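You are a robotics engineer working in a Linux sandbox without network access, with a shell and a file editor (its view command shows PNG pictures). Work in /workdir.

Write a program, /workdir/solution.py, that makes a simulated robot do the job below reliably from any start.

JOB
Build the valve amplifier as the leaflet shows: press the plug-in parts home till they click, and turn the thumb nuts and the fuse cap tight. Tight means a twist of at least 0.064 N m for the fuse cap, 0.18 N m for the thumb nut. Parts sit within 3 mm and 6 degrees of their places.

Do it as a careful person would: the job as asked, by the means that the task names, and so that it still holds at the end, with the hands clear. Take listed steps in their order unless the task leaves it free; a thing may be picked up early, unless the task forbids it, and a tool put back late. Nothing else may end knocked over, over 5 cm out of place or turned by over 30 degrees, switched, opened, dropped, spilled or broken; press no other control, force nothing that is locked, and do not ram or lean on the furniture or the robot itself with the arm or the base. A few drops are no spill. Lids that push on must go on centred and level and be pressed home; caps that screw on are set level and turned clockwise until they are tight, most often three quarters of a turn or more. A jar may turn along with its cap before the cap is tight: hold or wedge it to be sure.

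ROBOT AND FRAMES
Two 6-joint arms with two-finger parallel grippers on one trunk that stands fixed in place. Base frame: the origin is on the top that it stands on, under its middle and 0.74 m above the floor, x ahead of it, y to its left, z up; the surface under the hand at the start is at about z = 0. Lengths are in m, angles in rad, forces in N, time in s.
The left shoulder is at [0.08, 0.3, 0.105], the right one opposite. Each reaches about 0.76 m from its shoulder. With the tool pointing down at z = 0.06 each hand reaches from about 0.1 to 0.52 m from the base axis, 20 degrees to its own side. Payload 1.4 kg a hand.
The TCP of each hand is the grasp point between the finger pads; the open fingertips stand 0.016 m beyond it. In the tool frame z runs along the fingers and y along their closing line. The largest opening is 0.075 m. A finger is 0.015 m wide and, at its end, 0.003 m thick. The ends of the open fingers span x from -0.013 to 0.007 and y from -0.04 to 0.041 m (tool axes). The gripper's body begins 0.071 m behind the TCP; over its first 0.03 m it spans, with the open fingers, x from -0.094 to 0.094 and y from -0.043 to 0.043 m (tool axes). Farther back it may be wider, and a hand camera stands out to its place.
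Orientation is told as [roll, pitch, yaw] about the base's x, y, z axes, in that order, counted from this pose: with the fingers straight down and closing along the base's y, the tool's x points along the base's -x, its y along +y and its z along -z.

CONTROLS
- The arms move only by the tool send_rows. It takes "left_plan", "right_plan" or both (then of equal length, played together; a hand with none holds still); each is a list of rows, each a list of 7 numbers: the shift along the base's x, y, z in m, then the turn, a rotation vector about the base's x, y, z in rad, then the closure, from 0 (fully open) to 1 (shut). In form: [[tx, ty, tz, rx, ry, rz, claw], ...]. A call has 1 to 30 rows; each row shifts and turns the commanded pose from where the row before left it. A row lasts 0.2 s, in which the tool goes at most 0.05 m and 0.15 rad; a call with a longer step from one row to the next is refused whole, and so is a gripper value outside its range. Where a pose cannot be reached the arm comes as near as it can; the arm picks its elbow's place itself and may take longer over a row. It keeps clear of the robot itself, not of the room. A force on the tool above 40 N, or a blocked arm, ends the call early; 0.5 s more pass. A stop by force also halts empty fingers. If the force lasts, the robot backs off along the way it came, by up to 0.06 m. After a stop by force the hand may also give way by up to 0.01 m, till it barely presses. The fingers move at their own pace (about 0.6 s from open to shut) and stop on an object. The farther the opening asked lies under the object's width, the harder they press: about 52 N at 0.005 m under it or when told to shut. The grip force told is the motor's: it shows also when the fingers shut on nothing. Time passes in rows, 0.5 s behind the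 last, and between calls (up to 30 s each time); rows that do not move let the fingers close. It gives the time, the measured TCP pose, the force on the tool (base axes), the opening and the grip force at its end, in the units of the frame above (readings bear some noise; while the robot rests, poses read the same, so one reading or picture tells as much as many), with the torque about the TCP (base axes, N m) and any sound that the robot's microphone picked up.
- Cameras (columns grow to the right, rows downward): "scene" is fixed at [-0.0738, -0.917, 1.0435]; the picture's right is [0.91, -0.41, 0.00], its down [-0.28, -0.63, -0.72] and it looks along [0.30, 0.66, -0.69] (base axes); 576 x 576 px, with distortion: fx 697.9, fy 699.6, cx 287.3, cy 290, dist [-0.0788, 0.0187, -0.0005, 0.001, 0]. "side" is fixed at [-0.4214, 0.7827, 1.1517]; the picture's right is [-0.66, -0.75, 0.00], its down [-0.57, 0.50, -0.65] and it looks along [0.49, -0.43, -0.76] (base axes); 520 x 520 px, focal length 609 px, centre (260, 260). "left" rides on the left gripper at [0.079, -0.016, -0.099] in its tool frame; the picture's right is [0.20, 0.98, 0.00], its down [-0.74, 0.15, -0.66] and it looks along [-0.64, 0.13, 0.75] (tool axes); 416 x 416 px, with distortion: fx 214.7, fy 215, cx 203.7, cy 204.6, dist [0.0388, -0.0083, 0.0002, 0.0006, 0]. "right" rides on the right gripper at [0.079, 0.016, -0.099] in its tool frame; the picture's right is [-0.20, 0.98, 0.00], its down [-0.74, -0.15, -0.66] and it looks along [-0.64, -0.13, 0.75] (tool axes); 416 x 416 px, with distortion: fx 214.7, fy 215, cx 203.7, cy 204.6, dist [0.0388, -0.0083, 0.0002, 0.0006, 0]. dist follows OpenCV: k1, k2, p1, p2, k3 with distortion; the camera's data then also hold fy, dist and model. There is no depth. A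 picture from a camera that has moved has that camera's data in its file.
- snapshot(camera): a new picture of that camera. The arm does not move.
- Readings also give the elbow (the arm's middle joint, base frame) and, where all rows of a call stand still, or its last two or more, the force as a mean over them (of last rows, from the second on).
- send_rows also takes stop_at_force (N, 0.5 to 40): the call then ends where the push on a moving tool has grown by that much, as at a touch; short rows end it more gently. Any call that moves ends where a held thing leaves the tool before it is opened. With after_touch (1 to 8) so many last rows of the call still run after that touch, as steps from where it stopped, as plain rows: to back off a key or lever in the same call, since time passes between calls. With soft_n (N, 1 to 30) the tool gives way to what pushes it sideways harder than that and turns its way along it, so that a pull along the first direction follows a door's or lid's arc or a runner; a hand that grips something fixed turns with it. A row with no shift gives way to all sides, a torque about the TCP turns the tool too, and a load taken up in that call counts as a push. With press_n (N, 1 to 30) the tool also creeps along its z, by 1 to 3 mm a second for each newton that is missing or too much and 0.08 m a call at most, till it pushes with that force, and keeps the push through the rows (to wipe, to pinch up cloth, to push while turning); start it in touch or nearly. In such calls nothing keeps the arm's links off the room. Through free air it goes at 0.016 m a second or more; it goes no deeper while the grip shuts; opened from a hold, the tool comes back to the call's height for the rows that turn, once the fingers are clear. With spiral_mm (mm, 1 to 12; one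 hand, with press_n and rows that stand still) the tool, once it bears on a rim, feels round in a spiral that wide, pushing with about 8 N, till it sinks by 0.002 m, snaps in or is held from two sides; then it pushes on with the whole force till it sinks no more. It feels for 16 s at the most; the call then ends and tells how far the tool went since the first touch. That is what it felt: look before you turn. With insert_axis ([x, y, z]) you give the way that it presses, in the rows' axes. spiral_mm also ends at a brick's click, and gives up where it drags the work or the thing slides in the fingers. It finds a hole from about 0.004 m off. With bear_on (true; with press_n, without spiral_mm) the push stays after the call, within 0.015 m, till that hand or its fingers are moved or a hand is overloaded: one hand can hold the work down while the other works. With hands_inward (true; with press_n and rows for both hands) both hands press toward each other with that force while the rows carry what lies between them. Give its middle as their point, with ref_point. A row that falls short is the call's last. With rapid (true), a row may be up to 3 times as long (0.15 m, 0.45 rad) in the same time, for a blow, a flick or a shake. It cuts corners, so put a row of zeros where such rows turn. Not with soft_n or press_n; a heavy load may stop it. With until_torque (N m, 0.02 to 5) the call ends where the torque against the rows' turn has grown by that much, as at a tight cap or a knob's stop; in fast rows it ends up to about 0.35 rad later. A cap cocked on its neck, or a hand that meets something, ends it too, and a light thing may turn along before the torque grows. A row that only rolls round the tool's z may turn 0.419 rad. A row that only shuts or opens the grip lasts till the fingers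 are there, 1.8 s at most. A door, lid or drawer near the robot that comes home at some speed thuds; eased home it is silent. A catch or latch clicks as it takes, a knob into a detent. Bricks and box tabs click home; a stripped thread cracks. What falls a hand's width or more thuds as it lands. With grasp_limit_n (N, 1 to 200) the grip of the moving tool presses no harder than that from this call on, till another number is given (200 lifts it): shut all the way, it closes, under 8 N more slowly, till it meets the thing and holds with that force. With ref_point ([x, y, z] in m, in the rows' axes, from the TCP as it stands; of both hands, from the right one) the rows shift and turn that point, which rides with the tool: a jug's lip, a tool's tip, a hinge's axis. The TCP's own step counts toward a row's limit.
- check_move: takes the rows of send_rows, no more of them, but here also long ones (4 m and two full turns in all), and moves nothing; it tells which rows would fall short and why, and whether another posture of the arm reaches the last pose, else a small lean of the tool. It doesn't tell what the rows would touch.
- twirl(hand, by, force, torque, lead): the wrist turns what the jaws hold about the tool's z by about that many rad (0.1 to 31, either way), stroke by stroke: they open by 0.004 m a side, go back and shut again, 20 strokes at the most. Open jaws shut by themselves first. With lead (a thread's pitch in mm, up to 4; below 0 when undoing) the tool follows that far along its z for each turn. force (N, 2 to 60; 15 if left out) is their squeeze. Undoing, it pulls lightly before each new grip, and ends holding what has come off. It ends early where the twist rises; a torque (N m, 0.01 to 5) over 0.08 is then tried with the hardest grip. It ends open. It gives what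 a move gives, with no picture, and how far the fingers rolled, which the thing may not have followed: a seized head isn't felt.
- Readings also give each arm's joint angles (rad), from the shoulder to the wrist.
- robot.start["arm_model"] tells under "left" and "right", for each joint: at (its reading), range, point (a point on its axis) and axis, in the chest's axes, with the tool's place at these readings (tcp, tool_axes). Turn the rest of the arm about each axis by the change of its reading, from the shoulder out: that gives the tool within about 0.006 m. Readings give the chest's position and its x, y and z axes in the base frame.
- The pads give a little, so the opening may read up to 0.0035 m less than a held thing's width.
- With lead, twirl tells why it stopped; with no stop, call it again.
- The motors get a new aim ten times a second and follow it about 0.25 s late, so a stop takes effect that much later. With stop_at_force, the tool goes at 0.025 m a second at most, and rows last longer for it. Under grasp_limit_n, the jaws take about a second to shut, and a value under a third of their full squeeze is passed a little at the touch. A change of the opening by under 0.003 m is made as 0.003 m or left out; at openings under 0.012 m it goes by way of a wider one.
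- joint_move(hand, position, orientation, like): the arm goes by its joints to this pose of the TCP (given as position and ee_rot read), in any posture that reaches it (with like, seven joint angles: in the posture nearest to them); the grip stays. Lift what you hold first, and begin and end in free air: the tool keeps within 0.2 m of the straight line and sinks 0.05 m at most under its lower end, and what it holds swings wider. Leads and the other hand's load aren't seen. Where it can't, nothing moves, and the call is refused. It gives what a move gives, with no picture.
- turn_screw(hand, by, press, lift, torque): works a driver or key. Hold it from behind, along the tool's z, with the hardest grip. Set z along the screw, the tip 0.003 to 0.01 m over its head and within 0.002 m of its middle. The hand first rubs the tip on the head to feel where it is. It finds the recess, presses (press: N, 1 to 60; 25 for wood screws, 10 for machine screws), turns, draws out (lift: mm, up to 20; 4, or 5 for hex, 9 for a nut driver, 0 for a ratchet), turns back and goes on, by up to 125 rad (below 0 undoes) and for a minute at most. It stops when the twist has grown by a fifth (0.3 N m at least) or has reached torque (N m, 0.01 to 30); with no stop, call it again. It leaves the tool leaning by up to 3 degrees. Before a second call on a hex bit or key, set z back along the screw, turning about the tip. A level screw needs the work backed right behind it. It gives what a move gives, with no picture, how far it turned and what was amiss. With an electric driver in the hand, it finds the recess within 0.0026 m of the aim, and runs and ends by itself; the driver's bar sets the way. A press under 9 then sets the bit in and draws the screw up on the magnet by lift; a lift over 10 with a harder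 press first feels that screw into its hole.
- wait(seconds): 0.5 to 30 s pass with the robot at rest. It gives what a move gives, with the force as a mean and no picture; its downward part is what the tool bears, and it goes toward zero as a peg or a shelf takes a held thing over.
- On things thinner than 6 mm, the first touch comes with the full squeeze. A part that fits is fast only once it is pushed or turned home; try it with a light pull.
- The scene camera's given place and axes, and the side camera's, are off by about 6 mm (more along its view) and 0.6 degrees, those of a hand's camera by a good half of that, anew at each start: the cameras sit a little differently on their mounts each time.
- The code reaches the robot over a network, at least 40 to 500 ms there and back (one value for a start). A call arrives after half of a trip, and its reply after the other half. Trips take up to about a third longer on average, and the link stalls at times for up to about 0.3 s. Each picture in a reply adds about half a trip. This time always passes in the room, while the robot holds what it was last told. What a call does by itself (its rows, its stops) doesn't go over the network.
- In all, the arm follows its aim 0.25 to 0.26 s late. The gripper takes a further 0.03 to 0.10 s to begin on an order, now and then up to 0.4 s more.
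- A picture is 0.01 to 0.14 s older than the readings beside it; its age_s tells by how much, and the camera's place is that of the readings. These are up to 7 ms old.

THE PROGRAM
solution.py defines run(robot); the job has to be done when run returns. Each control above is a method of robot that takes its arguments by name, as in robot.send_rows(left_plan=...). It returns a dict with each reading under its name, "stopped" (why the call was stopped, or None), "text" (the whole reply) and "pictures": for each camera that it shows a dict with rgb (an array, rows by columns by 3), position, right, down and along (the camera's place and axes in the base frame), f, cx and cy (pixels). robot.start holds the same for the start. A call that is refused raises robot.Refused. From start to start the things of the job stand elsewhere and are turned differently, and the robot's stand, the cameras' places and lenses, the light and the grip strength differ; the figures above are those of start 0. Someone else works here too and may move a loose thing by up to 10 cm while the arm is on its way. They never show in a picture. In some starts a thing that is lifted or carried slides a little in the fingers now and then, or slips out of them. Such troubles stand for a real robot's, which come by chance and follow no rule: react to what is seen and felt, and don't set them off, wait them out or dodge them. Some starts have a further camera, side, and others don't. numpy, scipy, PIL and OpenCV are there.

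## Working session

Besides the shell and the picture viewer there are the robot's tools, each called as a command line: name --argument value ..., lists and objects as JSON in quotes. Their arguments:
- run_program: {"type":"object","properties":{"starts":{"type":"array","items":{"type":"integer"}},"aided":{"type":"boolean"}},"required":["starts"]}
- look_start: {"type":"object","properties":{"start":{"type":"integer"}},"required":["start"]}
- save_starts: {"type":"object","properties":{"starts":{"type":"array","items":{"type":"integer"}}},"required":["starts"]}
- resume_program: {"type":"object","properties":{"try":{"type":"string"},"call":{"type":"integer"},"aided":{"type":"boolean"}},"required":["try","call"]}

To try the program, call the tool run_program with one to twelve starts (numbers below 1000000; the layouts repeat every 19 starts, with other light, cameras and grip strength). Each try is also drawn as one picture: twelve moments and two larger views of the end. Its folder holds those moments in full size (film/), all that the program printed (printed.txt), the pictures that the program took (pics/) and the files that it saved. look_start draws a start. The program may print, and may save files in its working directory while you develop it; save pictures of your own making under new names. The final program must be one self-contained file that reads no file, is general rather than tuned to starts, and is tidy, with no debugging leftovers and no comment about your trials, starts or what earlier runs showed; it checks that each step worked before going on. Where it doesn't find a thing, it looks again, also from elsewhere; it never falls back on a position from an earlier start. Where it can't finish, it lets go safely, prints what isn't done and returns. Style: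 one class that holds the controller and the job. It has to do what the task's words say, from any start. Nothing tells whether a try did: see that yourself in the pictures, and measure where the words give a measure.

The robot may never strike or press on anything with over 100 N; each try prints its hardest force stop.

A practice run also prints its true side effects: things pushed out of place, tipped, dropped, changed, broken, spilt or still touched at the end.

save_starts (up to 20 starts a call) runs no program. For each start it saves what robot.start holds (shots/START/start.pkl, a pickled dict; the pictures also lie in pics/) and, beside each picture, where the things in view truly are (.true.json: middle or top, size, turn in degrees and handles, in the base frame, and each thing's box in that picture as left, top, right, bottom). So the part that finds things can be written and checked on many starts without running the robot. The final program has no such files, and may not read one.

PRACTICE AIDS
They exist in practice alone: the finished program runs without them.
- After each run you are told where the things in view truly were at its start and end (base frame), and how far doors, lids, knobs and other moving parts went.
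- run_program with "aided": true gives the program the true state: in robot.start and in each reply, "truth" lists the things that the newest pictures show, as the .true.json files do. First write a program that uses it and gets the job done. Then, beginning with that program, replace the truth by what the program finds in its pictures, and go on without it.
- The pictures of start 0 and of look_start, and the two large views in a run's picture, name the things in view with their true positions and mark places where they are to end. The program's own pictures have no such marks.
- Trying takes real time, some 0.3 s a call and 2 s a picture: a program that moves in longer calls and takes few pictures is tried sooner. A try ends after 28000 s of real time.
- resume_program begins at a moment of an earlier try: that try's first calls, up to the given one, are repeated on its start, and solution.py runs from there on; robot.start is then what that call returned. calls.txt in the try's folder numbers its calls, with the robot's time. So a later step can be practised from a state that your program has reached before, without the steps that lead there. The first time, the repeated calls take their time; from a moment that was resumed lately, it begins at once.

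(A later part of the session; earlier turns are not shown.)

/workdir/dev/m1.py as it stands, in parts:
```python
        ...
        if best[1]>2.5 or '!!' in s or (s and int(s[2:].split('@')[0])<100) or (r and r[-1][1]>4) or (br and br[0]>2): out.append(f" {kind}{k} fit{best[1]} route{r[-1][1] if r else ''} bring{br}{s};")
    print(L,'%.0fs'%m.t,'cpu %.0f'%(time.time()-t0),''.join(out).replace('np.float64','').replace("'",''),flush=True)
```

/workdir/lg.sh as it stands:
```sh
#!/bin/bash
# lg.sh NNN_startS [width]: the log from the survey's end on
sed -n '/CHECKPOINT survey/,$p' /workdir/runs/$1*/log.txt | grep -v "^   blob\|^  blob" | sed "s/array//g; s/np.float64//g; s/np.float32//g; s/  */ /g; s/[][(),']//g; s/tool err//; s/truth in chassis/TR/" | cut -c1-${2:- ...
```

run_program --starts '[95,96,97,98,99,100,101,102,103,104,105,106]' --aided true

```text
start 95: the program ran to its end; ended at 2246 s after 1088 calls; force stops 0; side effects: none; picture: runs/033_start95/film.png
truly, at the start (base frame, m): amplifier chassis middle [0.29, 0.108, 0.055], turned -7.0 degrees; ceramic fuse middle [0.319, 0.387, 0.024], turned -88.0 degrees; output transformer middle [0.466, -0.401, 0.021], turned -89.0 degrees; output transformer middle [0.32, -0.152, 0.021], turned 16.0 degrees; valve guard middle [0.356, -0.312, 0.017], turned -1.0 degrees; rectifier valve middle [0.339, 0.598, 0.015], turned -174.0 degrees; fuse cap middle [0.161, -0.104, 0.012], turned 77.0 degrees; input valve middle [0.26, 0.288, 0.011], turned 60.0 degrees; output valve middle [0.204, 0.366, 0.011], turned -134.0 degrees; screening can middle [0.115, 0.566, 0.013], turned 10.0 degrees; capacitor middle [0.455, 0.614, 0.018], turned -12.0 degrees; fluted knob middle [0.366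, -0.062, 0.01], turned -146.0 degrees; thumb nut middle [0.39, -0.207, 0.007], turned 49.0 degrees; thumb nut middle [0.428, -0.078, 0.007], turned -24.0 degrees; input valve middle [0.451, 0.335, 0.011], turned -170.0 degrees; output valve middle [0.554, 0.529, 0.011], turned 10.0 degrees
truly, at the end (base frame, m): amplifier chassis middle [0.29, 0.108, 0.055], turned -7.0 degrees; ceramic fuse middle [0.143, 0.052, 0.055], turned -146.0 degrees; output transformer middle [0.466, -0.401, 0.021], turned -89.0 degrees; output transformer middle [0.417, 0.167, 0.073], turned -45.0 degrees; valve guard middle [0.356, -0.312, 0.017], turned -1.0 degrees; rectifier valve middle [0.339, 0.598, 0.015], turned -174.0 degrees; fuse cap middle [0.161, -0.104, 0.012], turned 77.0 degrees; input valve middle [0.26, 0.288, 0.011], turned 60.0 degrees; output valve middle [0.204, 0.366, 0.011], turned -134.0 degrees; screening can middle [0.115, 0.566, 0.013], turned 10.0 degrees; capacitor middle [0.455, 0.614, 0.018], turned -12.0 degrees; thumb nut middle [0.39, -0.207, 0.007], turned 49.0 degrees; thumb nut middle [0.457, -0.043, 0.007], turned 91.0 degrees; input valve middle [0.451, 0.335, 0.011], turned -170.0 degrees; output valve middle [0.554, 0.529, 0.011], turned 10.0 degrees; screening can middle [0.389, 0.288, 0.013], turned 62.0 degrees
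Not done: fuse 1, fuse cap 1, input valve 1, guard 1, nut 3, knob 1, knob 2
fitted 2
wall 1818 cpu 212 calls 1088 pics 404

start 96: the program ran to its end; ended at 3681 s after 1708 calls; force stops 0; side effects: none; picture: runs/033_start96/film.png
truly, at the start (base frame, m): amplifier chassis middle [0.304, 0.105, 0.055], turned 5.0 degrees; ceramic fuse middle [0.303, 0.382, 0.024], turned -89.0 degrees; output transformer middle [0.488, -0.224, 0.021], turned -65.0 degrees; output transformer middle [0.198, -0.152, 0.021], turned 166.0 degrees; valve guard middle [0.36, -0.31, 0.017], turned 0.0 degrees; rectifier valve middle [0.164, 0.421, 0.015], turned -116.0 degrees; fuse cap middle [0.388, -0.078, 0.012], turned -172.0 degrees; input valve middle [0.1, 0.562, 0.011], turned -154.0 degrees; output valve middle [0.47, 0.439, 0.011], turned -130.0 degrees; screening can middle [0.208, 0.54, 0.013], turned 61.0 degrees; capacitor middle [0.319, 0.609, 0.018], turned 111.0 degrees; fluted knob middle [0.512, -0.009, 0.01], turned 175.0 degrees; thumb nut middle [0.437, -0.145, 0.007], turned -154.0 degrees; thumb nut middle [0.452, -0.072, 0.007], turned -138.0 degrees; input valve middle [0.064, 0.445, 0.011], turned -69.0 degrees; output valve middle [0.229, 0.294, 0.011], turned 9.0 degrees
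truly, at the end (base frame, m): amplifier chassis middle [0.304, 0.105, 0.055], turned 5.0 degrees; output transformer middle [0.488, -0.224, 0.021], turned -65.0 degrees; output transformer middle [0.416, 0.19, 0.073], turned -134.0 degrees; valve guard middle [0.308, 0.06, 0.091], turned 5.0 degrees; rectifier valve middle [0.164, 0.421, 0.015], turned -116.0 degrees; fuse cap middle [0.168, 0.106, 0.076], turned -78.0 degrees; input valve middle [0.1, 0.562, 0.011], turned -154.0 degrees; output valve middle [0.47, 0.439, 0.011], turned -130.0 degrees; screening can middle [0.208, 0.54, 0.013], turned 61.0 degrees; capacitor middle [0.319, 0.609, 0.018], turned 111.0 degrees; fluted knob middle [0.37, 0.019, 0.062], turned -163.0 degrees; thumb nut middle [0.437, -0.145, 0.007], turned -154.0 degrees; thumb nut middle [0.452, 0.073, 0.1], turned 89.0 degrees; input valve middle [0.337, 0.063, 0.08], turned 51.0 degrees; output valve middle [0.227, 0.293, 0.011], turned 8.0 degrees; screening can middle [0.457, 0.579, 0.013], turned 153.0 degrees
Not done: knob 2
fitted 8
wall 3087 cpu 194 calls 1708 pics 521

start 97: the program ran to its end; ended at 5405 s after 2367 calls; force stops 0; side effects: none; picture: runs/033_start97/film.png
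truly, at the start (base frame, m): amplifier chassis middle [0.29, 0.162, 0.055], turned -94.0 degrees; ceramic fuse middle [0.32, 0.38, 0.024], turned -90.0 degrees; output transformer middle [0.495, -0.015, 0.021], turned 68.0 degrees; output transformer middle [0.453, -0.222, 0.021], turned -156.0 degrees; valve guard middle [0.331, -0.339, 0.017], turned 5.0 degrees; rectifier valve middle [0.191, 0.574, 0.015], turned -101.0 degrees; fuse cap middle [0.201, -0.165, 0.012], turned -54.0 degrees; input valve middle [0.235, 0.484, 0.011], turned -172.0 degrees; output valve middle [0.52, 0.429, 0.011], turned 162.0 degrees; screening can middle [0.384, 0.633, 0.013], turned 170.0 degrees; capacitor middle [0.286, 0.586, 0.018], turned -96.0 degrees; fluted knob middle [0.15, -0.067, 0.01], turned -16.0 degrees; thumb nut middle [0.131, -0.018, 0.007], turned -22.0 degrees; thumb nut middle [0.141, -0.175, 0.007], turned -22.0 degrees; input valve middle [0.465, 0.205, 0.011], turned 15.0 degrees; output valve middle [0.588, 0.532, 0.011], turned -66.0 degrees
truly, at the end (base frame, m): 
Not done: knob 2
fitted 8
wall 4387 cpu 481 calls 2367 pics 870

start 98: the program ran to its end; ended at 1355 s after 723 calls; force stops 0; side effects: none; picture: runs/033_start98/film.png
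truly, at the start (base frame, m): amplifier chassis middle [0.32, 0.13, 0.055], turned -90.0 degrees; ceramic fuse middle [0.32, 0.38, 0.024], turned -90.0 degrees; output transformer middle [0.491, 0.035, 0.021], turned -49.0 degrees; output transformer middle [0.47, -0.142, 0.021], turned 35.0 degrees; valve guard middle [0.325, -0.316, 0.017], turned -3.0 degrees; rectifier valve middle [0.523, 0.443, 0.015], turned -117.0 degrees; fuse cap middle [0.129, -0.122, 0.012], turned 62.0 degrees; input valve middle [0.187, 0.402, 0.011], turned -147.0 degrees; output valve middle [0.613, 0.517, 0.011], turned 26.0 degrees; screening can middle [0.17, 0.209, 0.013], turned -102.0 degrees; capacitor middle [0.503, 0.318, 0.018], turned -151.0 degrees; fluted knob middle [0.473, 0.126, 0.01], turned 165.0 degrees; thumb nut middle [0.379, -0.114, 0.007], turned -104.0 degrees; thumb nut middle [0.464, -0.41, 0.007], turned -21.0 degrees; input valve middle [0.417, 0.326, 0.011], turned 122.0 degrees; output valve middle [0.248, 0.53, 0.011], turned 64.0 degrees
truly, at the end (base frame, m): amplifier chassis middle [0.32, 0.13, 0.055], turned -90.0 degrees; ceramic fuse middle [0.332, 0.265, 0.068], turned -55.0 degrees; output transformer middle [0.394, 0.012, 0.073], turned 94.0 degrees; output transformer middle [0.466, -0.07, 0.028], turned 26.0 degrees; valve guard middle [0.325, -0.316, 0.017], turned -3.0 degrees; rectifier valve middle [0.523, 0.443, 0.015], turned -117.0 degrees; fuse cap middle [0.362, 0.269, 0.063], turned 164.0 degrees; input valve middle [0.187, 0.402, 0.011], turned -147.0 degrees; output valve middle [0.613, 0.517, 0.011], turned 26.0 degrees; screening can middle [0.17, 0.209, 0.013], turned -102.0 degrees; capacitor middle [0.503, 0.318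, 0.018], turned -151.0 degrees; fluted knob middle [0.473, 0.126, 0.01], turned 165.0 degrees; thumb nut middle [0.379, -0.114, 0.007], turned -104.0 degrees; thumb nut middle [0.464, -0.41, 0.007], turned -21.0 degrees; input valve middle [0.417, 0.326, 0.011], turned 122.0 degrees; output valve middle [0.248, 0.53, 0.011], turned 64.0 degrees
Not done: fuse cap 1, input valve 1, guard 1, nut 3, knob 1, knob 2
fitted 4
wall 1273 cpu 54 calls 723 pics 151

start 99: the program ran to its end; ended at 3767 s after 1750 calls; force stops 0; side effects: none; picture: runs/033_start99/film.png
truly, at the start (base frame, m): amplifier chassis middle [0.32, 0.23, 0.055], turned -90.0 degrees; output transformer middle [0.312, -0.102, 0.021], turned -147.0 degrees; output transformer middle [0.526, -0.104, 0.021], turned -49.0 degrees; valve guard middle [0.297, -0.209, 0.017], turned -2.0 degrees; rectifier valve middle [0.495, 0.344, 0.015], turned 78.0 degrees; fuse cap middle [0.187, -0.276, 0.012], turned -5.0 degrees; input valve middle [0.208, 0.549, 0.011], turned -102.0 degrees; output valve middle [0.131, 0.452, 0.011], turned 80.0 degrees; screening can middle [0.22, 0.465, 0.013], turned -123.0 degrees; capacitor middle [0.547, 0.575, 0.018], turned -4.0 degrees; fluted knob middle [0.395, -0.101, 0.01], turned 27.0 degrees; thumb nut middle [0.103, -0.141, 0.007], turned -170.0 degrees; thumb nut middle [0.458, -0.017, 0.007], turned -127.0 degrees; input valve middle [0.162, 0.267, 0.011], turned -46.0 degrees; output valve middle [0.137, 0.382, 0.011], turned 50.0 degrees; screening can middle [0.156, 0.641, 0.013], turned -177.0 degrees
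truly, at the end (base frame, m): amplifier chassis middle [0.32, 0.23, 0.055], turned -90.0 degrees; output transformer middle [0.395, 0.112, 0.073], turned -129.0 degrees; output transformer middle [0.526, -0.104, 0.021], turned -49.0 degrees; valve guard middle [0.099, 0.844, 0.003], turned -3.0 degrees; rectifier valve middle [0.495, 0.344, 0.015], turned 78.0 degrees; fuse cap middle [0.332, 0.365, 0.076], turned -112.0 degrees; input valve middle [0.208, 0.549, 0.011], turned -102.0 degrees; output valve middle [0.131, 0.452, 0.011], turned 80.0 degrees; screening can middle [0.22, 0.465, 0.013], turned -123.0 degrees; capacitor middle [0.547, 0.575, 0.018], turned -4.0 degrees; fluted knob middle [0.395, -0.101, 0.01], turned 27.0 degrees; thumb nut middle [0.103, -0.141, 0.007], turned -173.0 degrees; thumb nut middle [0.458, -0.017, 0.007], turned -127.0 degrees; input valve middle [0.275, 0.201, 0.08], turned 138.0 degrees; output valve middle [0.137, 0.382, 0.011], turned 50.0 degrees; screening can middle [0.156, 0.641, 0.013], turned -177.0 degrees
Not done: guard 1, nut 3, knob 1, knob 2
fitted 5
wall 3194 cpu 307 calls 1750 pics 601

start 100: the program ran to its end; ended at 2759 s after 1415 calls; force stops 0; side effects: none; picture: runs/033_start100/film.png
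truly, at the start (base frame, m): amplifier chassis middle [0.328, -0.287, 0.055], turned -91.0 degrees; output transformer middle [0.435, -0.553, 0.021], turned 167.0 degrees; output transformer middle [0.588, -0.588, 0.021], turned 84.0 degrees; valve guard middle [0.363, -0.699, 0.017], turned -4.0 degrees; rectifier valve middle [0.191, 0.167, 0.015], turned -71.0 degrees; fuse cap middle [0.397, -0.486, 0.012], turned -144.0 degrees; input valve middle [0.183, 0.008, 0.011], turned -96.0 degrees; output valve middle [0.072, -0.125, 0.011], turned 143.0 degrees; screening can middle [0.469, 0.077, 0.013], turned -70.0 degrees; capacitor middle [0.568, 0.089, 0.018], turned -55.0 degrees; fluted knob middle [0.512, -0.442, 0.01], turned -170.0 degrees; thumb nut middle [0.37, -0.599, 0.007], turned -7.0 degrees; thumb nut middle [0.121, -0.48, 0.007], turned 160.0 degrees; input valve middle [0.223, 0.056, 0.011], turned -96.0 degrees; output valve middle [0.489, -0.269, 0.011], turned 2.0 degrees; screening can middle [0.48, 0.183, 0.013], turned 101.0 degrees
truly, at the end (base frame, m): amplifier chassis middle [0.329, -0.287, 0.055], turned -91.0 degrees; output transformer middle [0.401, -0.407, 0.073], turned 169.0 degrees; output transformer middle [0.588, -0.588, 0.021], turned 84.0 degrees; valve guard middle [0.284, -0.287, 0.091], turned 89.0 degrees; rectifier valve middle [0.191, 0.167, 0.015], turned -71.0 degrees; fuse cap middle [0.344, -0.152, 0.076], turned -94.0 degrees; input valve middle [0.283, -0.315, 0.08], turned -5.0 degrees; output valve middle [0.072, -0.125, 0.011], turned 143.0 degrees; screening can middle [0.469, 0.077, 0.013], turned -70.0 degrees; capacitor middle [0.568, 0.089, 0.018], turned -55.0 degrees; fluted knob middle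 [0.236, -0.343, 0.062], turned 164.0 degrees; thumb nut middle [0.337, -0.605, 0.007], turned -148.0 degrees; thumb nut middle [0.402, -0.406, 0.101], turned 128.0 degrees; input valve middle [0.228, -0.283, 0.079], turned 175.0 degrees; output valve middle [0.489, -0.269, 0.011], turned 2.0 degrees; screening can middle [0.48, 0.183, 0.013], turned 101.0 degrees
fitted 9
wall 2608 cpu 152 calls 1415 pics 357

start 101: the program ran to its end; ended at 1433 s after 768 calls; force stops 0; side effects: none; picture: runs/033_start101/film.png
truly, at the start (base frame, m): amplifier chassis middle [0.32, -0.17, 0.055], turned -90.0 degrees; output transformer middle [0.412, -0.41, 0.021], turned -72.0 degrees; output transformer middle [0.603, -0.467, 0.021], turned -4.0 degrees; valve guard middle [0.406, -0.603, 0.017], turned -7.0 degrees; rectifier valve middle [0.543, 0.209, 0.015], turned 98.0 degrees; fuse cap middle [0.102, -0.445, 0.012], turned 92.0 degrees; input valve middle [0.491, -0.04, 0.011], turned 75.0 degrees; output valve middle [0.41, 0.032, 0.011], turned -41.0 degrees; screening can middle [0.469, 0.155, 0.013], turned -177.0 degrees; capacitor middle [0.287, 0.287, 0.018], turned 158.0 degrees; fluted knob middle [0.143, -0.399, 0.01], turned -134.0 degrees; thumb nut middle [0.517, -0.229, 0.007], turned -9.0 degrees; thumb nut middle [0.205, -0.626, 0.007], turned -10.0 degrees; input valve middle [0.113, -0.056, 0.011], turned -100.0 degrees; output valve middle [0.181, 0.086, 0.011], turned -107.0 degrees; screening can middle [0.504, 0.056, 0.013], turned -99.0 degrees
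truly, at the end (base frame, m): amplifier chassis middle [0.32, -0.17, 0.055], turned -90.0 degrees; ceramic fuse middle [0.332, -0.035, 0.068], turned 22.0 degrees; output transformer middle [0.242, -0.198, 0.077], turned 129.0 degrees; output transformer middle [0.395, -0.289, 0.073], turned 92.0 degrees; valve guard middle [0.406, -0.603, 0.017], turned -7.0 degrees; rectifier valve middle [0.543, 0.209, 0.015], turned 98.0 degrees; fuse cap middle [0.34, -0.057, 0.064], turned -65.0 degrees; input valve middle [0.491, -0.04, 0.011], turned 75.0 degrees; output valve middle [0.41, 0.032, 0.011], turned -41.0 degrees; screening can middle [0.469, 0.155, 0.013], turned -177.0 degrees; capacitor middle [0.287, 0.287, 0.018], turned 158.0 degrees; fluted knob middle [0.143, -0.399, 0.01], turned -135.0 degrees; thumb nut middle [0.517, -0.229, 0.007], turned -9.0 degrees; thumb nut middle [0.205, -0.626, 0.007], turned -10.0 degrees; input valve middle [0.113, -0.056, 0.011], turned -100.0 degrees; output valve middle [0.181, 0.086, 0.011], turned -107.0 degrees
Not done: fuse cap 1, input valve 1, guard 1, nut 3, knob 1, knob 2
fitted 4
wall 1242 cpu 116 calls 768 pics 220

start 102: the program ran to its end; ended at 2304 s after 974 calls; force stops 0; side effects: none; picture: runs/033_start102/film.png
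truly, at the start (base frame, m): amplifier chassis middle [0.299, -0.259, 0.055], turned -93.0 degrees; output transformer middle [0.136, -0.602, 0.021], turned -179.0 degrees; output transformer middle [0.489, -0.608, 0.021], turned 8.0 degrees; valve guard middle [0.342, -0.699, 0.017], turned 4.0 degrees; rectifier valve middle [0.259, -0.024, 0.015], turned -116.0 degrees; fuse cap middle [0.3, -0.494, 0.012], turned -34.0 degrees; input valve middle [0.207, 0.173, 0.011], turned 5.0 degrees; output valve middle [0.438, -0.011, 0.011], turned -2.0 degrees; screening can middle [0.489, 0.093, 0.013], turned -27.0 degrees; capacitor middle [0.348, 0.229, 0.018], turned 93.0 degrees; fluted knob middle [0.111, -0.468, 0.01], turned -7.0 degrees; thumb nut middle [0.532, -0.427, 0.007], turned 146.0 degrees; thumb nut middle [0.478, -0.436, 0.007], turned -81.0 degrees; input valve middle [0.478, -0.204, 0.011], turned -104.0 degrees; output valve middle [0.59, 0.099, 0.011], turned -28.0 degrees; screening can middle [0.496, 0.183, 0.013], turned 30.0 degrees
truly, at the end (base frame, m): amplifier chassis middle [0.299, -0.259, 0.055], turned -93.0 degrees; ceramic fuse middle [0.248, -0.081, 0.003], turned -68.0 degrees; output transformer middle [0.368, -0.38, 0.073], turned -23.0 degrees; output transformer middle [0.489, -0.608, 0.021], turned 8.0 degrees; valve guard middle [0.342, -0.699, 0.017], turned 4.0 degrees; rectifier valve middle [0.259, -0.024, 0.015], turned -116.0 degrees; fuse cap middle [0.3, -0.494, 0.012], turned -34.0 degrees; input valve middle [0.207, 0.173, 0.011], turned 5.0 degrees; output valve middle [0.438, -0.011, 0.011], turned -2.0 degrees; screening can middle [0.489, 0.093, 0.013], turned -27.0 degrees; capacitor middle [0.348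, 0.229, 0.018], turned 93.0 degrees; fluted knob middle [0.111, -0.468, 0.01], turned -7.0 degrees; thumb nut middle [0.532, -0.427, 0.007], turned 146.0 degrees; thumb nut middle [0.368, -0.381, 0.101], turned -57.0 degrees; input valve middle [0.478, -0.204, 0.011], turned -104.0 degrees; output valve middle [0.59, 0.099, 0.011], turned -28.0 degrees
Not done: fuse 1, fuse cap 1, input valve 1, guard 1, nut 3, knob 1, knob 2
fitted 2
wall 1772 cpu 196 calls 974 pics 360

start 103: the program ran to its end; ended at 2368 s after 1107 calls; force stops 0; side effects: none; picture: runs/033_start103/film.png
truly, at the start (base frame, m): amplifier chassis middle [0.333, 0.228, 0.055], turned -85.0 degrees; ceramic fuse middle [0.336, 0.464, 0.024], turned -92.0 degrees; output transformer middle [0.481, -0.009, 0.021], turned -79.0 degrees; output transformer middle [0.42, -0.315, 0.021], turned 134.0 degrees; valve guard middle [0.283, -0.212, 0.017], turned 9.0 degrees; rectifier valve middle [0.166, 0.303, 0.015], turned 89.0 degrees; fuse cap middle [0.327, 0.011, 0.012], turned 108.0 degrees; input valve middle [0.47, 0.584, 0.011], turned -168.0 degrees; output valve middle [0.137, 0.533, 0.011], turned -139.0 degrees; screening can middle [0.518, 0.47, 0.013], turned -20.0 degrees; capacitor middle [0.258, 0.718, 0.018], turned -74.0 degrees; fluted knob middle [0.154, 0.036, 0.01], turned -64.0 degrees; thumb nut middle [0.35, -0.111, 0.007], turned 47.0 degrees; thumb nut middle [0.084, -0.012, 0.007], turned 44.0 degrees; input valve middle [0.176, 0.639, 0.011], turned -110.0 degrees; output valve middle [0.655, 0.5, 0.011], turned 166.0 degrees
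truly, at the end (base frame, m): amplifier chassis middle [0.333, 0.228, 0.055], turned -85.0 degrees; ceramic fuse middle [0.38, 0.412, 0.003], turned 105.0 degrees; output transformer middle [0.458, -0.088, 0.021], turned -77.0 degrees; output transformer middle [0.418, 0.117, 0.073], turned 96.0 degrees; valve guard middle [0.283, -0.212, 0.017], turned 9.0 degrees; rectifier valve middle [0.166, 0.303, 0.015], turned 89.0 degrees; fuse cap middle [0.327, 0.011, 0.012], turned 108.0 degrees; input valve middle [0.47, 0.584, 0.011], turned -168.0 degrees; output valve middle [0.137, 0.533, 0.011], turned -139.0 degrees; screening can middle [0.518, 0.47, 0.013], turned -20.0 degrees; capacitor middle [0.258, 0.718, 0.018], turned -74.0 degrees; fluted knob middle [0.154, 0.036, 0.01], turned -64.0 degrees; thumb nut middle [0.35, -0.111, 0.007], turned 47.0 degrees; thumb nut middle [0.084, -0.012, 0.007], turned 44.0 degrees; input valve middle [0.176, 0.639, 0.011], turned -110.0 degrees; output valve middle [0.655, 0.5, 0.011], turned 166.0 degrees
Not done: fuse 1, fuse cap 1, input valve 1, guard 1, nut 3, knob 1, knob 2
fitted 2
wall 1861 cpu 205 calls 1107 pics 404

start 104: the program ran to its end; ended at 2241 s after 1169 calls; force stops 0; side effects: none; picture: runs/033_start104/film.png
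truly, at the start (base frame, m): amplifier chassis middle [0.32, 0.23, 0.055], turned -90.0 degrees; ceramic fuse middle [0.32, 0.48, 0.024], turned -90.0 degrees; output transformer middle [0.316, -0.311, 0.021], turned -125.0 degrees; output transformer middle [0.492, 0.146, 0.021], turned 162.0 degrees; valve guard middle [0.449, -0.23, 0.017], turned -1.0 degrees; rectifier valve middle [0.439, 0.447, 0.015], turned 113.0 degrees; fuse cap middle [0.251, -0.057, 0.012], turned 23.0 degrees; input valve middle [0.227, 0.492, 0.011], turned -71.0 degrees; output valve middle [0.522, 0.357, 0.011], turned -137.0 degrees; screening can middle [0.203, 0.568, 0.013], turned 93.0 degrees; capacitor middle [0.504, 0.447, 0.018], turned 15.0 degrees; fluted knob middle [0.076, -0.052, 0.01], turned -92.0 degrees; thumb nut middle [0.548, -0.063, 0.007], turned 13.0 degrees; thumb nut middle [0.044, 0.066, 0.007], turned -172.0 degrees; input valve middle [0.132, 0.454, 0.011], turned 42.0 degrees; output valve middle [0.151, 0.352, 0.011], turned -8.0 degrees
truly, at the end (base frame, m): amplifier chassis middle [0.32, 0.23, 0.055], turned -90.0 degrees; output transformer middle [0.316, -0.311, 0.021], turned -125.0 degrees; output transformer middle [0.396, 0.112, 0.073], turned -178.0 degrees; valve guard middle [0.275, 0.231, 0.091], turned 90.0 degrees; rectifier valve middle [0.439, 0.447, 0.015], turned 113.0 degrees; fuse cap middle [0.332, 0.365, 0.076], turned -94.0 degrees; input valve middle [0.275, 0.201, 0.08], turned -171.0 degrees; output valve middle [0.522, 0.357, 0.011], turned -137.0 degrees; screening can middle [0.203, 0.568, 0.013], turned 93.0 degrees; capacitor middle [0.504, 0.447, 0.018], turned 15.0 degrees; fluted knob middle [0.228, 0.172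, 0.062], turned 111.0 degrees; thumb nut middle [0.548, -0.063, 0.007], turned 13.0 degrees; thumb nut middle [0.275, 0.085, 0.1], turned -51.0 degrees; input valve middle [0.15, 0.52, 0.011], turned -149.0 degrees; output valve middle [0.151, 0.352, 0.011], turned -8.0 degrees; screening can middle [0.195, 0.664, 0.013], turned 130.0 degrees
fitted 9
wall 2088 cpu 137 calls 1169 pics 299

start 105: the program ran to its end; ended at 1991 s after 947 calls; force stops 0; side effects: none; picture: runs/033_start105/film.png
truly, at the start (base frame, m): amplifier chassis middle [0.373, 0.24, 0.055], turned -179.0 degrees; ceramic fuse middle [0.366, 0.437, 0.024], turned -80.0 degrees; output transformer middle [0.374, 0.058, 0.021], turned 72.0 degrees; output transformer middle [0.471, -0.052, 0.021], turned -125.0 degrees; valve guard middle [0.337, -0.215, 0.017], turned -3.0 degrees; rectifier valve middle [0.28, 0.559, 0.015], turned 163.0 degrees; fuse cap middle [0.257, 0.007, 0.012], turned 103.0 degrees; input valve middle [0.058, 0.638, 0.011], turned -47.0 degrees; output valve middle [0.255, 0.63, 0.011], turned 174.0 degrees; screening can middle [0.348, 0.687, 0.013], turned 81.0 degrees; capacitor middle [0.514, 0.589, 0.018], turned 55.0 degrees; fluted knob middle [0.36, -0.135, 0.01], turned -139.0 degrees; thumb nut middle [0.161, 0.223, 0.007], turned 59.0 degrees; thumb nut middle [0.356, -0.019, 0.007], turned 105.0 degrees; input valve middle [0.201, 0.461, 0.011], turned 159.0 degrees; output valve middle [0.152, 0.357, 0.011], turned -157.0 degrees
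truly, at the end (base frame, m): amplifier chassis middle [0.373, 0.24, 0.055], turned -179.0 degrees; ceramic fuse middle [0.303, 0.485, 0.003], turned -165.0 degrees; output transformer middle [0.256, 0.163, 0.073], turned 56.0 degrees; output transformer middle [0.471, -0.052, 0.021], turned -125.0 degrees; valve guard middle [0.337, -0.215, 0.017], turned -3.0 degrees; rectifier valve middle [0.28, 0.559, 0.015], turned 163.0 degrees; fuse cap middle [0.257, 0.007, 0.012], turned 103.0 degrees; input valve middle [0.058, 0.638, 0.011], turned -47.0 degrees; output valve middle [0.255, 0.63, 0.011], turned 174.0 degrees; screening can middle [0.348, 0.687, 0.013], turned 81.0 degrees; capacitor middle [0.514, 0.589, 0.018], turned 55.0 degrees; fluted knob middle [0.36, -0.135, 0.01], turned -139.0 degrees; thumb nut middle [0.161, 0.223, 0.007], turned 59.0 degrees; thumb nut middle [0.356, -0.019, 0.007], turned 105.0 degrees; input valve middle [0.201, 0.461, 0.011], turned 159.0 degrees; output valve middle [0.152, 0.357, 0.011], turned -157.0 degrees
Not done: fuse 1, fuse cap 1, input valve 1, guard 1, nut 3, knob 1, knob 2
fitted 2
wall 1609 cpu 189 calls 947 pics 361

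start 106: the program ran to its end; ended at 3582 s after 1691 calls; force stops 0; side effects: none; picture: runs/033_start106/film.png
truly, at the start (base frame, m): amplifier chassis middle [0.32, -0.17, 0.055], turned -90.0 degrees; output transformer middle [0.495, -0.313, 0.021], turned -116.0 degrees; output transformer middle [0.498, -0.471, 0.021], turned 79.0 degrees; valve guard middle [0.362, -0.61, 0.017], turned 0.0 degrees; rectifier valve middle [0.575, 0.074, 0.015], turned -117.0 degrees; fuse cap middle [0.163, -0.339, 0.012], turned -119.0 degrees; input valve middle [0.142, 0.279, 0.011], turned -14.0 degrees; output valve middle [0.476, 0.159, 0.011], turned -135.0 degrees; screening can middle [0.124, 0.024, 0.013], turned 107.0 degrees; capacitor middle [0.567, 0.144, 0.018], turned 153.0 degrees; fluted knob middle [0.355, -0.383, 0.01], turned -49.0 degrees; thumb nut middle [0.481, -0.098, 0.007], turned 152.0 degrees; thumb nut middle [0.284, -0.426, 0.007], turned 130.0 degrees; input valve middle [0.141, -0.086, 0.011], turned 93.0 degrees; output valve middle [0.475, 0.296, 0.011], turned 180.0 degrees; screening can middle [0.394, 0.267, 0.013], turned -53.0 degrees
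truly, at the end (base frame, m): amplifier chassis middle [0.32, -0.17, 0.055], turned -90.0 degrees; ceramic fuse middle [0.226, -0.045, 0.055], turned 103.0 degrees; output transformer middle [0.395, -0.288, 0.073], turned -90.0 degrees; output transformer middle [0.498, -0.471, 0.021], turned 79.0 degrees; valve guard middle [0.362, -0.61, 0.017], turned 0.0 degrees; rectifier valve middle [0.575, 0.074, 0.015], turned -117.0 degrees; fuse cap middle [0.163, -0.339, 0.012], turned -119.0 degrees; input valve middle [0.142, 0.279, 0.011], turned -14.0 degrees; output valve middle [0.476, 0.159, 0.011], turned -135.0 degrees; screening can middle [0.124, 0.024, 0.013], turned 107.0 degrees; capacitor middle [0.567, 0.144, 0.018], turned 153.0 degrees; fluted knob middle [0.355, -0.383, 0.01], turned -49.0 degrees; thumb nut middle [0.481, -0.098, 0.007], turned 152.0 degrees; thumb nut middle [0.319, -0.273, 0.059], turned 14.0 degrees; input valve middle [0.141, -0.086, 0.011], turned 93.0 degrees; output valve middle [0.475, 0.296, 0.011], turned 180.0 degrees
Not done: fuse 1, fuse cap 1, input valve 1, guard 1, nut 3, knob 1, knob 2
fitted 2
wall 2864 cpu 491 calls 1691 pics 691
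```

```bash
cd /workdir; for s in 95 102 103 105 106; do echo "#### $s"; ./lg.sh 033_start$s 170 | sed -n '/===== fuse 0/,$p' | grep -v "^ *\(sight\|in hand\|locate\|pick fit\|fits\|CHECK\)" | head -24; done
```

```text
#### 95
===== fuse 0 t 604.0
 route fuse left 0.7
 rack fuse  0. -0. -0.1 -0.3 1.5 0.3 0.85 297
 bring fuse 0.7
DROPPED fuse over up 21 ang -24 166.8 35.2 115.3 TR -139.1 -73.5 55.  world 156.7 52.9 55.  tilt 90 yaw -146.0 0.052 0.058
TROUBLE n 329 test drop do_step do_step insert bring
 fuse score 0.35  164. -108.
SURVEY {}
 fuse score 0.38 290. 279.
===== fuse 0 t 786.2
 route fuse left 0.7
 rack fuse  0. -0. -0.3 -0.4 0.6 0.1 0.83 280
TROUBLE n 414 the left hand missed the fuse do_step do_step fetch pick_up close_on
 fuse score 0.39 243. 342.
SURVEY {}
 fuse score 0.4 251. 297.
===== fuse 0 t 983.2
 route fuse left 0.7
 rack fuse  0. -0. 0.1 -0.5 -0.6 0.1 0.94 187
TROUBLE n 503 the left hand missed the fuse do_step do_step fetch pick_up close_on
 fuse score 0.39  86. 464.
SURVEY {}
 fuse score 0.38 293. 279.
===== fuse 0 t 1122.8
#### 102
===== fuse 0 t 598.1
 route fuse right 0.6
 rack fuse -0. 0. 0. -1. -0.9 0.8 0.90 319
 bring fuse 0.9
 TEXT n 283 send_rows heard: thud
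DROPPED fuse over up 8 ang -22 222.4 -75.9 102.6 TR -175.1 -60.2 3.  world 246.3 -79.  3.  tilt 90 yaw -68.0 -0.001 0.007
TROUBLE n 286 test drop do_step do_step insert bring
 fuse score 0.35 192. 205.
SURVEY {}
 fuse score 0.49  735. -412.
===== fuse 0 t 803.7
 route fuse right 0.6
 rack fuse -0. -0. -0.1 -1.9 -0. 1.1 0.88 323
TROUBLE n 366 the right hand missed the fuse do_step do_step fetch pick_up close_on
 fuse score 0.39 207. 157.
SURVEY {}
 fuse score 0.38 204. 158.
===== fuse 0 t 1007.7
 route fuse right 0.6
 rack fuse -0. -0. 0.2 -0.1 0.6 1.1 0.94 216
TROUBLE n 452 the right hand missed the fuse do_step do_step fetch pick_up close_on
 fuse score 0.38 201. 157.
SURVEY {}
 fuse score 0.38  506. -208.
#### 103
===== fuse 0 t 738.5
 route fuse left 0.6
 rack fuse -0. -0. -0.1 0.1 0.1 0.3 0.92 298
 bring fuse 0.7
 TEXT n 377 send_rows heard: thud
DROPPED fuse over up 50 ang 36 409.4 440.1 145.  TR -179.2 62.9 3.  world 389.6 411.1 3.  tilt 90 yaw 105.0 -0.001 0.008
TROUBLE n 380 test drop do_step do_step insert bring
 fuse score 0.41 389. 415.
SURVEY {}
 fuse score 0.37 174. 336.
===== fuse 0 t 938.2
 route fuse left 0.6
 rack fuse -0. 0. 0.1 -0.2 2.5 -0.2 0.90 301
TROUBLE n 467 the left hand missed the fuse do_step do_step fetch pick_up close_on
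 fuse score 0.4 171. 508.
SURVEY {}
 fuse score 0.39 -36. 616.
===== fuse 0 t 1092.2
 route fuse left 0.6
 rack fuse  0. -0. 0.1 -0.5 0.9 0.1 0.83 235
TROUBLE n 539 the left hand missed the fuse do_step do_step fetch pick_up close_on
 fuse score 0.38 170. 511.
SURVEY {}
 fuse score 0.39 207. 636.
#### 105
===== fuse 0 t 521.8
 route fuse left 1.6
 rack fuse  0. -0. -0.1 -1. -0.8 -0.2 0.85 301
DROPPED fuse up 55 ang 1 333. 480.7 105.2 TR  31.8 -242.6 30.  world 333.2 480.8 30.  tilt 0 yaw -80.0 0.014 0.046
TROUBLE n 263 test drop do_step do_step insert bring
 fuse score 0.38 180. 440.
SURVEY {}
 fuse score 0.38 170. 329.
===== fuse 0 t 657.5
 route fuse left 1.6
 rack fuse  0. -0. -0.2 0.2 -0.3 -0.  0.85 304
TROUBLE n 335 the left hand missed the fuse do_step do_step fetch pick_up close_on
 fuse score 0.38 183. 440.
SURVEY {}
 fuse score 0.38  38. 632.
===== fuse 0 t 826.1
 route fuse left 1.6
 rack fuse  0. -0. 0.1 -1.2 0.6 0.2 0.85 211
TROUBLE n 420 the left hand missed the fuse do_step do_step fetch pick_up close_on
 fuse score 0.43 341. 488.
SURVEY {}
 fuse score 0.39 257. 669.
===== fuse 0 t 996.7
 route fuse left 1.6
#### 106
===== fuse 0 t 817.2
 route fuse left 1.0
 rack fuse  0. -0. 0.1 2.1 -0.7 1.6 0.83 233
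 bring fuse 1.1
DROPPED fuse over up 13 ang 33 242.9 -34.4 108.  TR -125. -94. 55. world 221.8 -39.  55.  tilt 90 yaw 103.0 0.051 0.059
TROUBLE n 437 test drop do_step do_step insert bring
 fuse score 0.38 113. -85.
SURVEY {}
 fuse score 0.4 156. -81.
===== fuse 0 t 1111.2
 route fuse left 1.0
 rack fuse  0. -0. 0.4 1.8 -0.4 1.5 0.80 241
TROUBLE n 564 the left hand missed the fuse do_step do_step fetch pick_up close_on
 fuse score 0.36 110. -78.
SURVEY {}
 fuse score 0.39 449. 188.
===== fuse 0 t 1401.8
 route fuse left 1.0
 rack fuse -0. -0. 0.1 1.1 -0.6 1.  0.92 289
TROUBLE n 702 the left hand missed the fuse do_step do_step fetch pick_up close_on
 fuse score 0.34 447. 186.
SURVEY {}
 fuse score 0.38 470. 269.
===== fuse 0 t 1709.5
```

```bash
cd /workdir; for s in 96 97 98 99 100 101 104; do echo "#### $s"; ./lg.sh 033_start$s 150 | grep "^DROPPED\|^TROUBLE\|fuse score\|other way\|^SURVEY {.*:" | sed 's/do_step do_step//; s/TROUBLE n [0-9]* test drop.*//' | grep -v '^$' | awk '{k=$0; gsub(/n [0-9]+/,"",k); if(k!=p) print; p=k}' | head -30; done
```

```text
#### 96
DROPPED fuse up 31 ang -13 246.8 325.1 83.  TR -37.2 194.  3.  world 249.3 296.6 3.  tilt 90 yaw -176.0 0.0 0.007
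 fuse score 0.71 249. 296.
DROPPED guard up 22 ang -0  298.8 -373.2 65.2 TR  -48.7 -476.6 17.  world  295.9 -372.4 17.  tilt 6 yaw 3.0 0.0 0.033
TROUBLE n 628 the right hand has no room at the guards place  insert bring bring
TROUBLE n 920 the right hand missed the knob  fetch pick_up close_on
TROUBLE n 1019 the right hand missed the knob  fetch relay pick_up close_on
 other way up knob 1.0
TROUBLE n 1037 something is in the way of the right hand  fetch relay pick_up close_in
DROPPED knob up 33 ang -6  325.4 -215.6 69.3 TR  58.3 -91.4 62.  world 369.1 20.6 62.  tilt 0 yaw -163.0 0.053 0.072
 other way up knob 1.0
TROUBLE n 1173 something is in the way of the right hand  fetch relay pick_up close_in
 other way up knob 1.0
TROUBLE n 1231 the right hand missed the knob  fetch relay hand_over close_on
 other way up knob 1.0
TROUBLE n 1395 the right hand missed the knob  fetch relay pick_up close_on
TROUBLE n 1578 the left hand missed the knob  fetch relay pick_up close_on
TROUBLE n 1661 the knob is not where it was  fetch relay pick_up
#### 97
TROUBLE n 133 the nut is not where it was  fetch pick_up
DROPPED nut up 46 ang -25 94.3 35.1 78.2 None
 other way up nut 1.0
DROPPED fuse up 28 ang -35 323.3 434.3 78.7 None
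 fuse score 0.94 339. 411.
DROPPED input valve up 47 ang -1 469.4 -5.4 147.6 None
DROPPED guard up 24 ang 0  321.7 -143.1 41.7 None
DROPPED knob over up 28 ang 23 186.5 78.8 106.2 None
SURVEY {knob: -1}
TROUBLE n 1162 no knob is to be seen  fetch
SURVEY {knob: -1}
TROUBLE n 1306 no knob is to be seen  fetch
SURVEY {knob: -1}
TROUBLE n 1439 no knob is to be seen  fetch
SURVEY {knob: -1}
TROUBLE n 1580 no knob is to be seen  fetch
SURVEY {knob: -1}
TROUBLE n 1729 no knob is to be seen  fetch
SURVEY {knob: -1}
TROUBLE n 1854 no knob is to be seen  fetch
SURVEY {knob: -1}
TROUBLE n 1977 no knob is to be seen  fetch
SURVEY {knob: -1}
TROUBLE n 2112 no knob is to be seen  fetch
SURVEY {knob: -1}
TROUBLE n 2245 no knob is to be seen  fetch
SURVEY {knob: -1}
TROUBLE n 2365 no knob is to be seen  fetch
#### 98
TROUBLE n 112 the transformer is not where it was  fetch pick_up
DROPPED transformer up 44 ang 35  470. -140.5 88.1 TR 196. 151. 28. world 472.1 -64.8 28.  tilt 90 yaw 28.0 -0.011 0.067
TROUBLE n 365 the left hand slipped off the nut  tighten
DROPPED fuse up 13 ang -10 344.1 401.9 61.4 TR -255. 24. 17. world 344.6 386.1 17.  tilt 90 yaw -176.0 0.014 0.021
 fuse score 0.96 345. 390.
TROUBLE n 418 something is in the way of the left hand  fetch relay pick_up close_in
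 fuse score 0.82 345. 388.
TROUBLE n 435 something is in the way of the left hand  fetch relay pick_up close_in
 fuse score 0.94 345. 388.
TROUBLE n 473 the fuse is not where it was  fetch pick_up
 fuse score 0.94  212. -225.
DROPPED fuse cap up 16 ang -0  128.5 -121.8 54.7 TR  244. -192. 12. world  129.2 -113.1 12.  tilt 90 yaw 15.0 -0.005 0.028
TROUBLE n 588 the left hand missed the fuse cap  fetch pick_up close_on
TROUBLE n 654 the left hand misses the fuse cap that it is to turn  tighten
#### 99
DROPPED fuse up 50 ang -23 359.5 544.2 101.5 TR -292. 41. 17. world 368.5 522.2 17.  tilt 90 yaw -155.0 0.013 0.022
 fuse score 0.94 369. 524.
DROPPED guard up 37 ang -0  254.3 -137.1 75.7 TR 368. -76. 10. world  252.6 -137.9 10.  tilt 3 yaw -1.0 0.0 0.02
SURVEY {nut: -1}
TROUBLE n 863 the guard does not go into its place  insert
TROUBLE n 970 the left hand missed the guard  fetch pick_up close_on
SURVEY {guard: -1}
TROUBLE n 1164 no guard is to be seen  fetch
SURVEY {guard: -1}
TROUBLE n 1266 no guard is to be seen  fetch
SURVEY {guard: -1}
TROUBLE n 1368 no guard is to be seen  fetch
SURVEY {guard: -1}
TROUBLE n 1472 no guard is to be seen  fetch
SURVEY {guard: -1}
TROUBLE n 1561 no guard is to be seen  fetch
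SURVEY {guard: -1}
TROUBLE n 1658 no guard is to be seen  fetch
SURVEY {guard: -1}
TROUBLE n 1748 no guard is to be seen  fetch
#### 100
TROUBLE n 256 the transformer does not go into its place  insert
DROPPED nut up 19 ang 4  373.3 -598.5 53.4 TR 317.8 13.5 7.  world  337.5 -604.5 7.  tilt 180 yaw -148.0 0.0 0.014
DROPPED fuse up 46 ang 40 312.9 -19. 97.8 None
 fuse score 0.8 231. 28.
DROPPED input valve over up 6 ang -8  226.9 -280.3 107.1 TR  -2.2 -101.1 79.  world  232.  -281.3 79.  tilt 0 yaw 175.0 0.052 0.106
SURVEY {input valve: -1}
TROUBLE n 833 the right arm was stopped: stopped in row 4 right hand: the held thing left the tool; the commanded pose is now the measured one do_step
SURVEY {input valve: -1}
TROUBLE n 1005 the right hand missed the guard  fetch relay pick_up close_on
DROPPED knob up 30 ang 11  517.1 -443.5 64.1 TR 193.7 193.4 10.  world  520.8 -485.5 10.  tilt 0 yaw -179.0 0.0 0.019
#### 101
DROPPED transformer over up 19 ang -23  327.7 -219.8 154.3 TR  28. -78. 77. world  238.9 -199.3 77.  tilt 171 yaw 129.0 0.05 0.104
 other way up transformer 1.0
TROUBLE n 258 the transformer is not where it was  fetch pick_up
DROPPED fuse up 19 ang 2 268.7 78.3 66.6 TR -258. -69. 3. world 249.5 86.6 3.  tilt 90 yaw -120.0 -0.001 0.008
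 fuse score 0.82 251. 87.
DROPPED fuse cap up 58 ang 9  97.5 -446.2 92.4 TR -233. -144. 12. world 174.4 62.1 12.  tilt 90 yaw 79.0 -0.005 0.028
TROUBLE n 687 the right hand misses the fuse cap that it is to turn  tighten
#### 104
DROPPED transformer over up 11 ang -19 372.7 69.6 129.  TR 158. 49. 73. world 375.6 67.9 73.  tilt 0 yaw 141.0 0.052 0.094
DROPPED fuse up 16 ang 18 307.9 532.4 66.8 TR -310. -60. 3. world 271.8 537.1 3.  tilt 90 yaw 166.0 0.0 0.007
 fuse score 0.93 272. 539.
DROPPED fuse cap up 39 ang 4 255. -62.5 75.2 TR 293. -86. 12. world 239.1 -65.6 12.  tilt 0 yaw 19.0 0.0 0.024
TROUBLE n 644 the input valve is not where it was  fetch inspect
DROPPED guard up 56 ang -0  225.9 -107.2 79.  TR 332. -97. 3. world  227.6 -104.4 3.  tilt 0 yaw 106.0 0.0 0.005
DROPPED nut up 31 ang -6  403.3 -114.5 64.2 TR 293. 228. 7. world 553.1 -69.1 7.  tilt 0 yaw 13.0 0.0 0.014
 other way up nut 1.0
```

```bash
cd /workdir; cat dev/use.py; for s in 98 101; do echo "#### $s"; sed -n '/DROPPED fuse cap/,$p' runs/033_start$s/log.txt | sed "s/array//g; s/np.float64//g; s/  */ /g; s/[][(),']//g" | cut -c1-190 | head -42; done
```

```text
import sys,time,pickle,json,glob
exec(''.join(open(f).read() for f in sorted(glob.glob('/workdir/src/*.py'))))
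np.set_printoptions(precision=1, suppress=True, linewidth=200)
def mm(T): return (np.asarray(T)[:3, 3] * 1e3).round(1)
def tw(T): d = to_twist(T); return np.r_[d[:3] / DEG, d[3:] * 1e3].round(1)
def dev(run): return pickle.load(open(glob.glob(f'/workdir/runs/{run}*/dev.pkl')[0],'rb'))
def view_of(d):
    n=len(d['rgb']); return Record(camera=d['camera'],image=cv2.GaussianBlur(d['rgb'].astype(np.float32),(0,0),.6),lens=Record(**d['lens']),T=d['T'],mask=np.unpackbits(d['mask']).reshape(n,n))
def things_of(d): return [thing(k,T) for k,T in d['things']]
def sheet(ims,cols=4,name='/workdir/v/b.png'):
    ims=list(ims); cols=min(cols,len(ims))
    while len(ims)%cols: ims.append(ims[0]*0)
    cv2.imwrite(name,np.vstack([np.hstack(ims[i:i+cols]) for i in range(0,len(ims),cols)])[...,::-1])
def lab(im,t):
    im=np.ascontiguousarray(im); cv2.putText(im,str(t),(4,16),0,.5,(255,255,0),1); return im
def crop(d,at,half=50,size=400,things=(),gam=.8,text=None):
    """zoom on a world point, with the things' edges"""
    v=view_of(d); c=project(v.lens,apply(inverse(v.T),at)) if len(at)==3 else np.array(at,float); k=size/2/half
    M=np.array([[k,0,size/2-k*c[0]],[0,k,size/2-k*c[1]]]); im=cv2.warpAffine((255*(d['rgb']/255.)**gam).astype(np.uint8),M,(size,size),flags=cv2.INTER_CUBIC)
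    for t in things:
        e=expected_edges(v,t,[o for o in things if o is not t])
        if e:
            for p in e.pixels@M[:,:2].T+M[:,2]: cv2.circle(im,(int(round(p[0])),int(round(p[1]))),1,(0,255,0),-1)
    return lab(im,text if text is not None else f"{d['n']} {d['tag']}")

def views(run,start=''):
    f=open(glob.glob(f'/workdir/runs/{run}_start{start or ("*" if start=="" else 0)}/views.pkl')[0],'rb'); out=[]
    while True:
        try: out.append(pickle.load(f))
        except EOFError: return out
_v0=view_of
def view_of(d):
    v=_v0(d); v.mask[int(.69*len(v.mask)):]*=d['camera'] not in HANDS; v.mat=d['mat'] if 'mat' in d else mat_tint(v.image,v.mask,MAT); v.rgb=d['rgb']; return v
exec(open('/workdir/dev/xlib.py').read().split('def truth_of')[0]); 
def truth_parts(ch,start):
    b=Record(chassis=ch); P=truth_things(b,start%19)
    for t in P:
        if abs(t.T[2,2])<.5:
            c=centre(t); ax=t.T[:3,2]
            if 'valve' in t.kind: ax=-t.T[:3,1]
            if t.kind=='capacitor': ax=-ax
            t.T=along(ax,c,Z)@shift(*-t.shape.middle)
    return P
#### 98
DROPPED fuse cap up 16 ang -0  128.5 -121.8 54.7 truth in chassis  244. -192. 12. world  129.2 -113.1 12.  tilt 90 yaw 15.0 -0.005 0.028
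TROUBLE n 565 test drop do_step do_step insert bring
 blob  129.2 -113.4 732 fuse cap 1457 3.33 1
===== fuse cap 0 t 1117.8
 fits fuse cap {left: 0 0.0 right: 0 inf}
 route fuse cap left 0.0
 locate fuse cap 3.02 1.0
 pick fit fuse cap 0. 0. 0. 1.3 1.5 0.  0.30 73
TROUBLE n 588 the left hand missed the fuse cap do_step do_step fetch pick_up close_on
 blob  129.4 -110.1 760 fuse cap 1817 3.52 1
===== fuse cap 0 t 1170.8
 fits fuse cap {left: 0 0.0 right: 0 inf}
 route fuse cap left 0.0
 locate fuse cap 3.02 1.0
 pick fit fuse cap -0. -0. -0. -1.8 1.2 -0.  0.40 73
 in hand fuse cap  0. 0.1 -0. 0.1 -0.1 0.2 0.29 41
 bring fuse cap 0.0
 sight left  0.1 -0.3 0.2 1.2 -0.1 -0.1 0.59 349
 in hand fuse cap  0. -0. -0. 0.3 -0.1 0.4 0.31 36
 sight left -0.1 -0.2 -0. 0.3 0.1 0.7 0.62 327
 in hand fuse cap 0. 0.1 0. 0.3 0.1 0.2 0.21 38
set down n 622 mid -0.6 -3.4 89.6 TR None F  2. 0.6 29.2 M 8. 7. 3. w 23.4 
2.0N -1.4 1.0 -1.9lower n 625 mid -0.5 -0.5 86.4 TR None F  2.2 -1.5 31.6 M  -6. -10. 4. w 23.4 
2.0N 2.5 0.7 -0.42.0N -2.4 0.9 -0.52.1N 3.7 0.1 -0.22.2N -3.0 1.6 -0.22.0N 3.6 2.1 -0.42.5N -3.1 3.2 -0.52.1N 3.4 4.1 -0.72.7N -3.9 3.2 -0.12.4N 3.6 3.6 -0.93.0N -4.2 3.5 -0.43.1N 2.9 3.8 -1
felt True n 644 mid -6.5 9.4 72.9 TR None F  6.4 3.3 33.  M -23. 17. -3. w 23.2 
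 strokes left 245  0. 180. 0. 0. 0. 24.
 sight left -0. 0.3 -0.4 -0.1 0.6 0.2 0.62 327
TROUBLE n 654 the left hand misses the fuse cap that it is to turn do_step do_step tighten
===== fuse cap 0 t 1263.8
 strokes left 245  0. 180. 0. 0. 0. 24.
 sight left  0.1 -0.1 -0. -0.4 0.1 -0.4 0.61 324
TROUBLE n 664 the left hand misses the fuse cap that it is to turn do_step do_step tighten
===== fuse cap 0 t 1277.0
 strokes left 245  0. 180. 0. 0. 0. 24.
 sight left  0.1 0.1 0.1 -0.1 -0.2 0.3 0.61 322
TROUBLE n 673 the left hand misses the fuse cap that it is to turn do_step do_step tighten
===== fuse cap 0 t 1289.2
 strokes left 245  0. 180. 0. 0. 0. 24.
 sight left  0. 0.1 -0.1 0.1 0.2 0.1 0.62 327
TROUBLE n 681 the left hand misses the fuse cap that it is to turn do_step do_step tighten
===== fuse cap 0 t 1300.4
 strokes left 245  0. 180. 0. 0. 0. 24.
#### 101
DROPPED fuse cap up 58 ang 9  97.5 -446.2 92.4 truth in chassis -233. -144. 12. world 174.4 62.1 12.  tilt 90 yaw 79.0 -0.005 0.028
TROUBLE n 511 test drop do_step do_step insert bring
 blob  138.2 -400.1 760 knob 1391 2.45 1
 blob 548.2 202.6 2196 rectifier 2643 1.37 0
 blob 287.7 287.3 1608 capacitor 2422 1.49 0
 blob 472.2 152.5 1580 can 2386 1.65 0
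 blob 513.9 283.8 1536 capacitor 2177 1.09 0
 blob 504.4 53.4 1532 can 1970 1.44 0
 blob 411.3 32.3 1312 output valve 1945 1.81 0
 blob 180.6 83.5 996 output valve 1767 1.6 0
 blob  137.7 -400.  908 knob 1235 2.18 1
 blob  399.9 -693.4 832 knob 1679 2.29 1
 blob  231.1 -486.3 764 nut 1548 2.79 1
 blob 486.4 -41.8 752 input valve 1193 1.69 0
 blob  198.7 -631.  748 nut 963 2.8 1
 blob  514.2 -231.2 728 nut 1602 2.87 1
 blob 173.4 59.8 676 fuse cap 1544 2.84 1
 blob 113.6 -57.6 556 input valve 610 1.38 0
 blob 546.1 202.9 1864 rectifier 2895 1.52 0
 blob 511.6 287.3 1816 capacitor 2425 1.25 0
 blob 178. 73.8 1636 output valve 1759 1.61 0
 blob 471.3 152.  1564 can 2431 1.68 0
 blob 503.7 53.9 1520 can 2471 1.72 0
 blob 286.3 286.6 1484 capacitor 2554 1.35 0
 blob 411.1 33.8 1260 output valve 1941 1.8 0
 blob  400. -693.3 840 knob 1684 2.29 1
 blob  231.2 -486.8 764 nut 1655 2.93 1
 blob 487.1 -41.7 764 input valve 1316 1.85 0
 blob  514.9 -231.8 740 nut 1672 3.1 1
 blob  198.4 -631.2 732 nut 1597 2.86 1
 blob  137.9 -401.4 708 knob 1681 2.42 1
 blob 111.5 -55.2 664 input valve 961 1.44 0
 blob 172.9 58.6 592 fuse cap 1544 2.82 1
 blob  243.7 -200.9 3048 transformer 3087 1.31 1
 blob  203.9 -192.7 248 None
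SURVEY {}
===== fuse cap 0 t 1258.5
 fits fuse cap {left: 2 1.1 right: 0 0.1}
 route fuse cap right 1.1
 locate fuse cap 3.17 1.0
 pick fit fuse cap  0. -0. 0. -0.9 -3.3 -0.  0.32 73
 in hand fuse cap -0. -0. -0. 0.9 -0. 0.4 0.37 38
```

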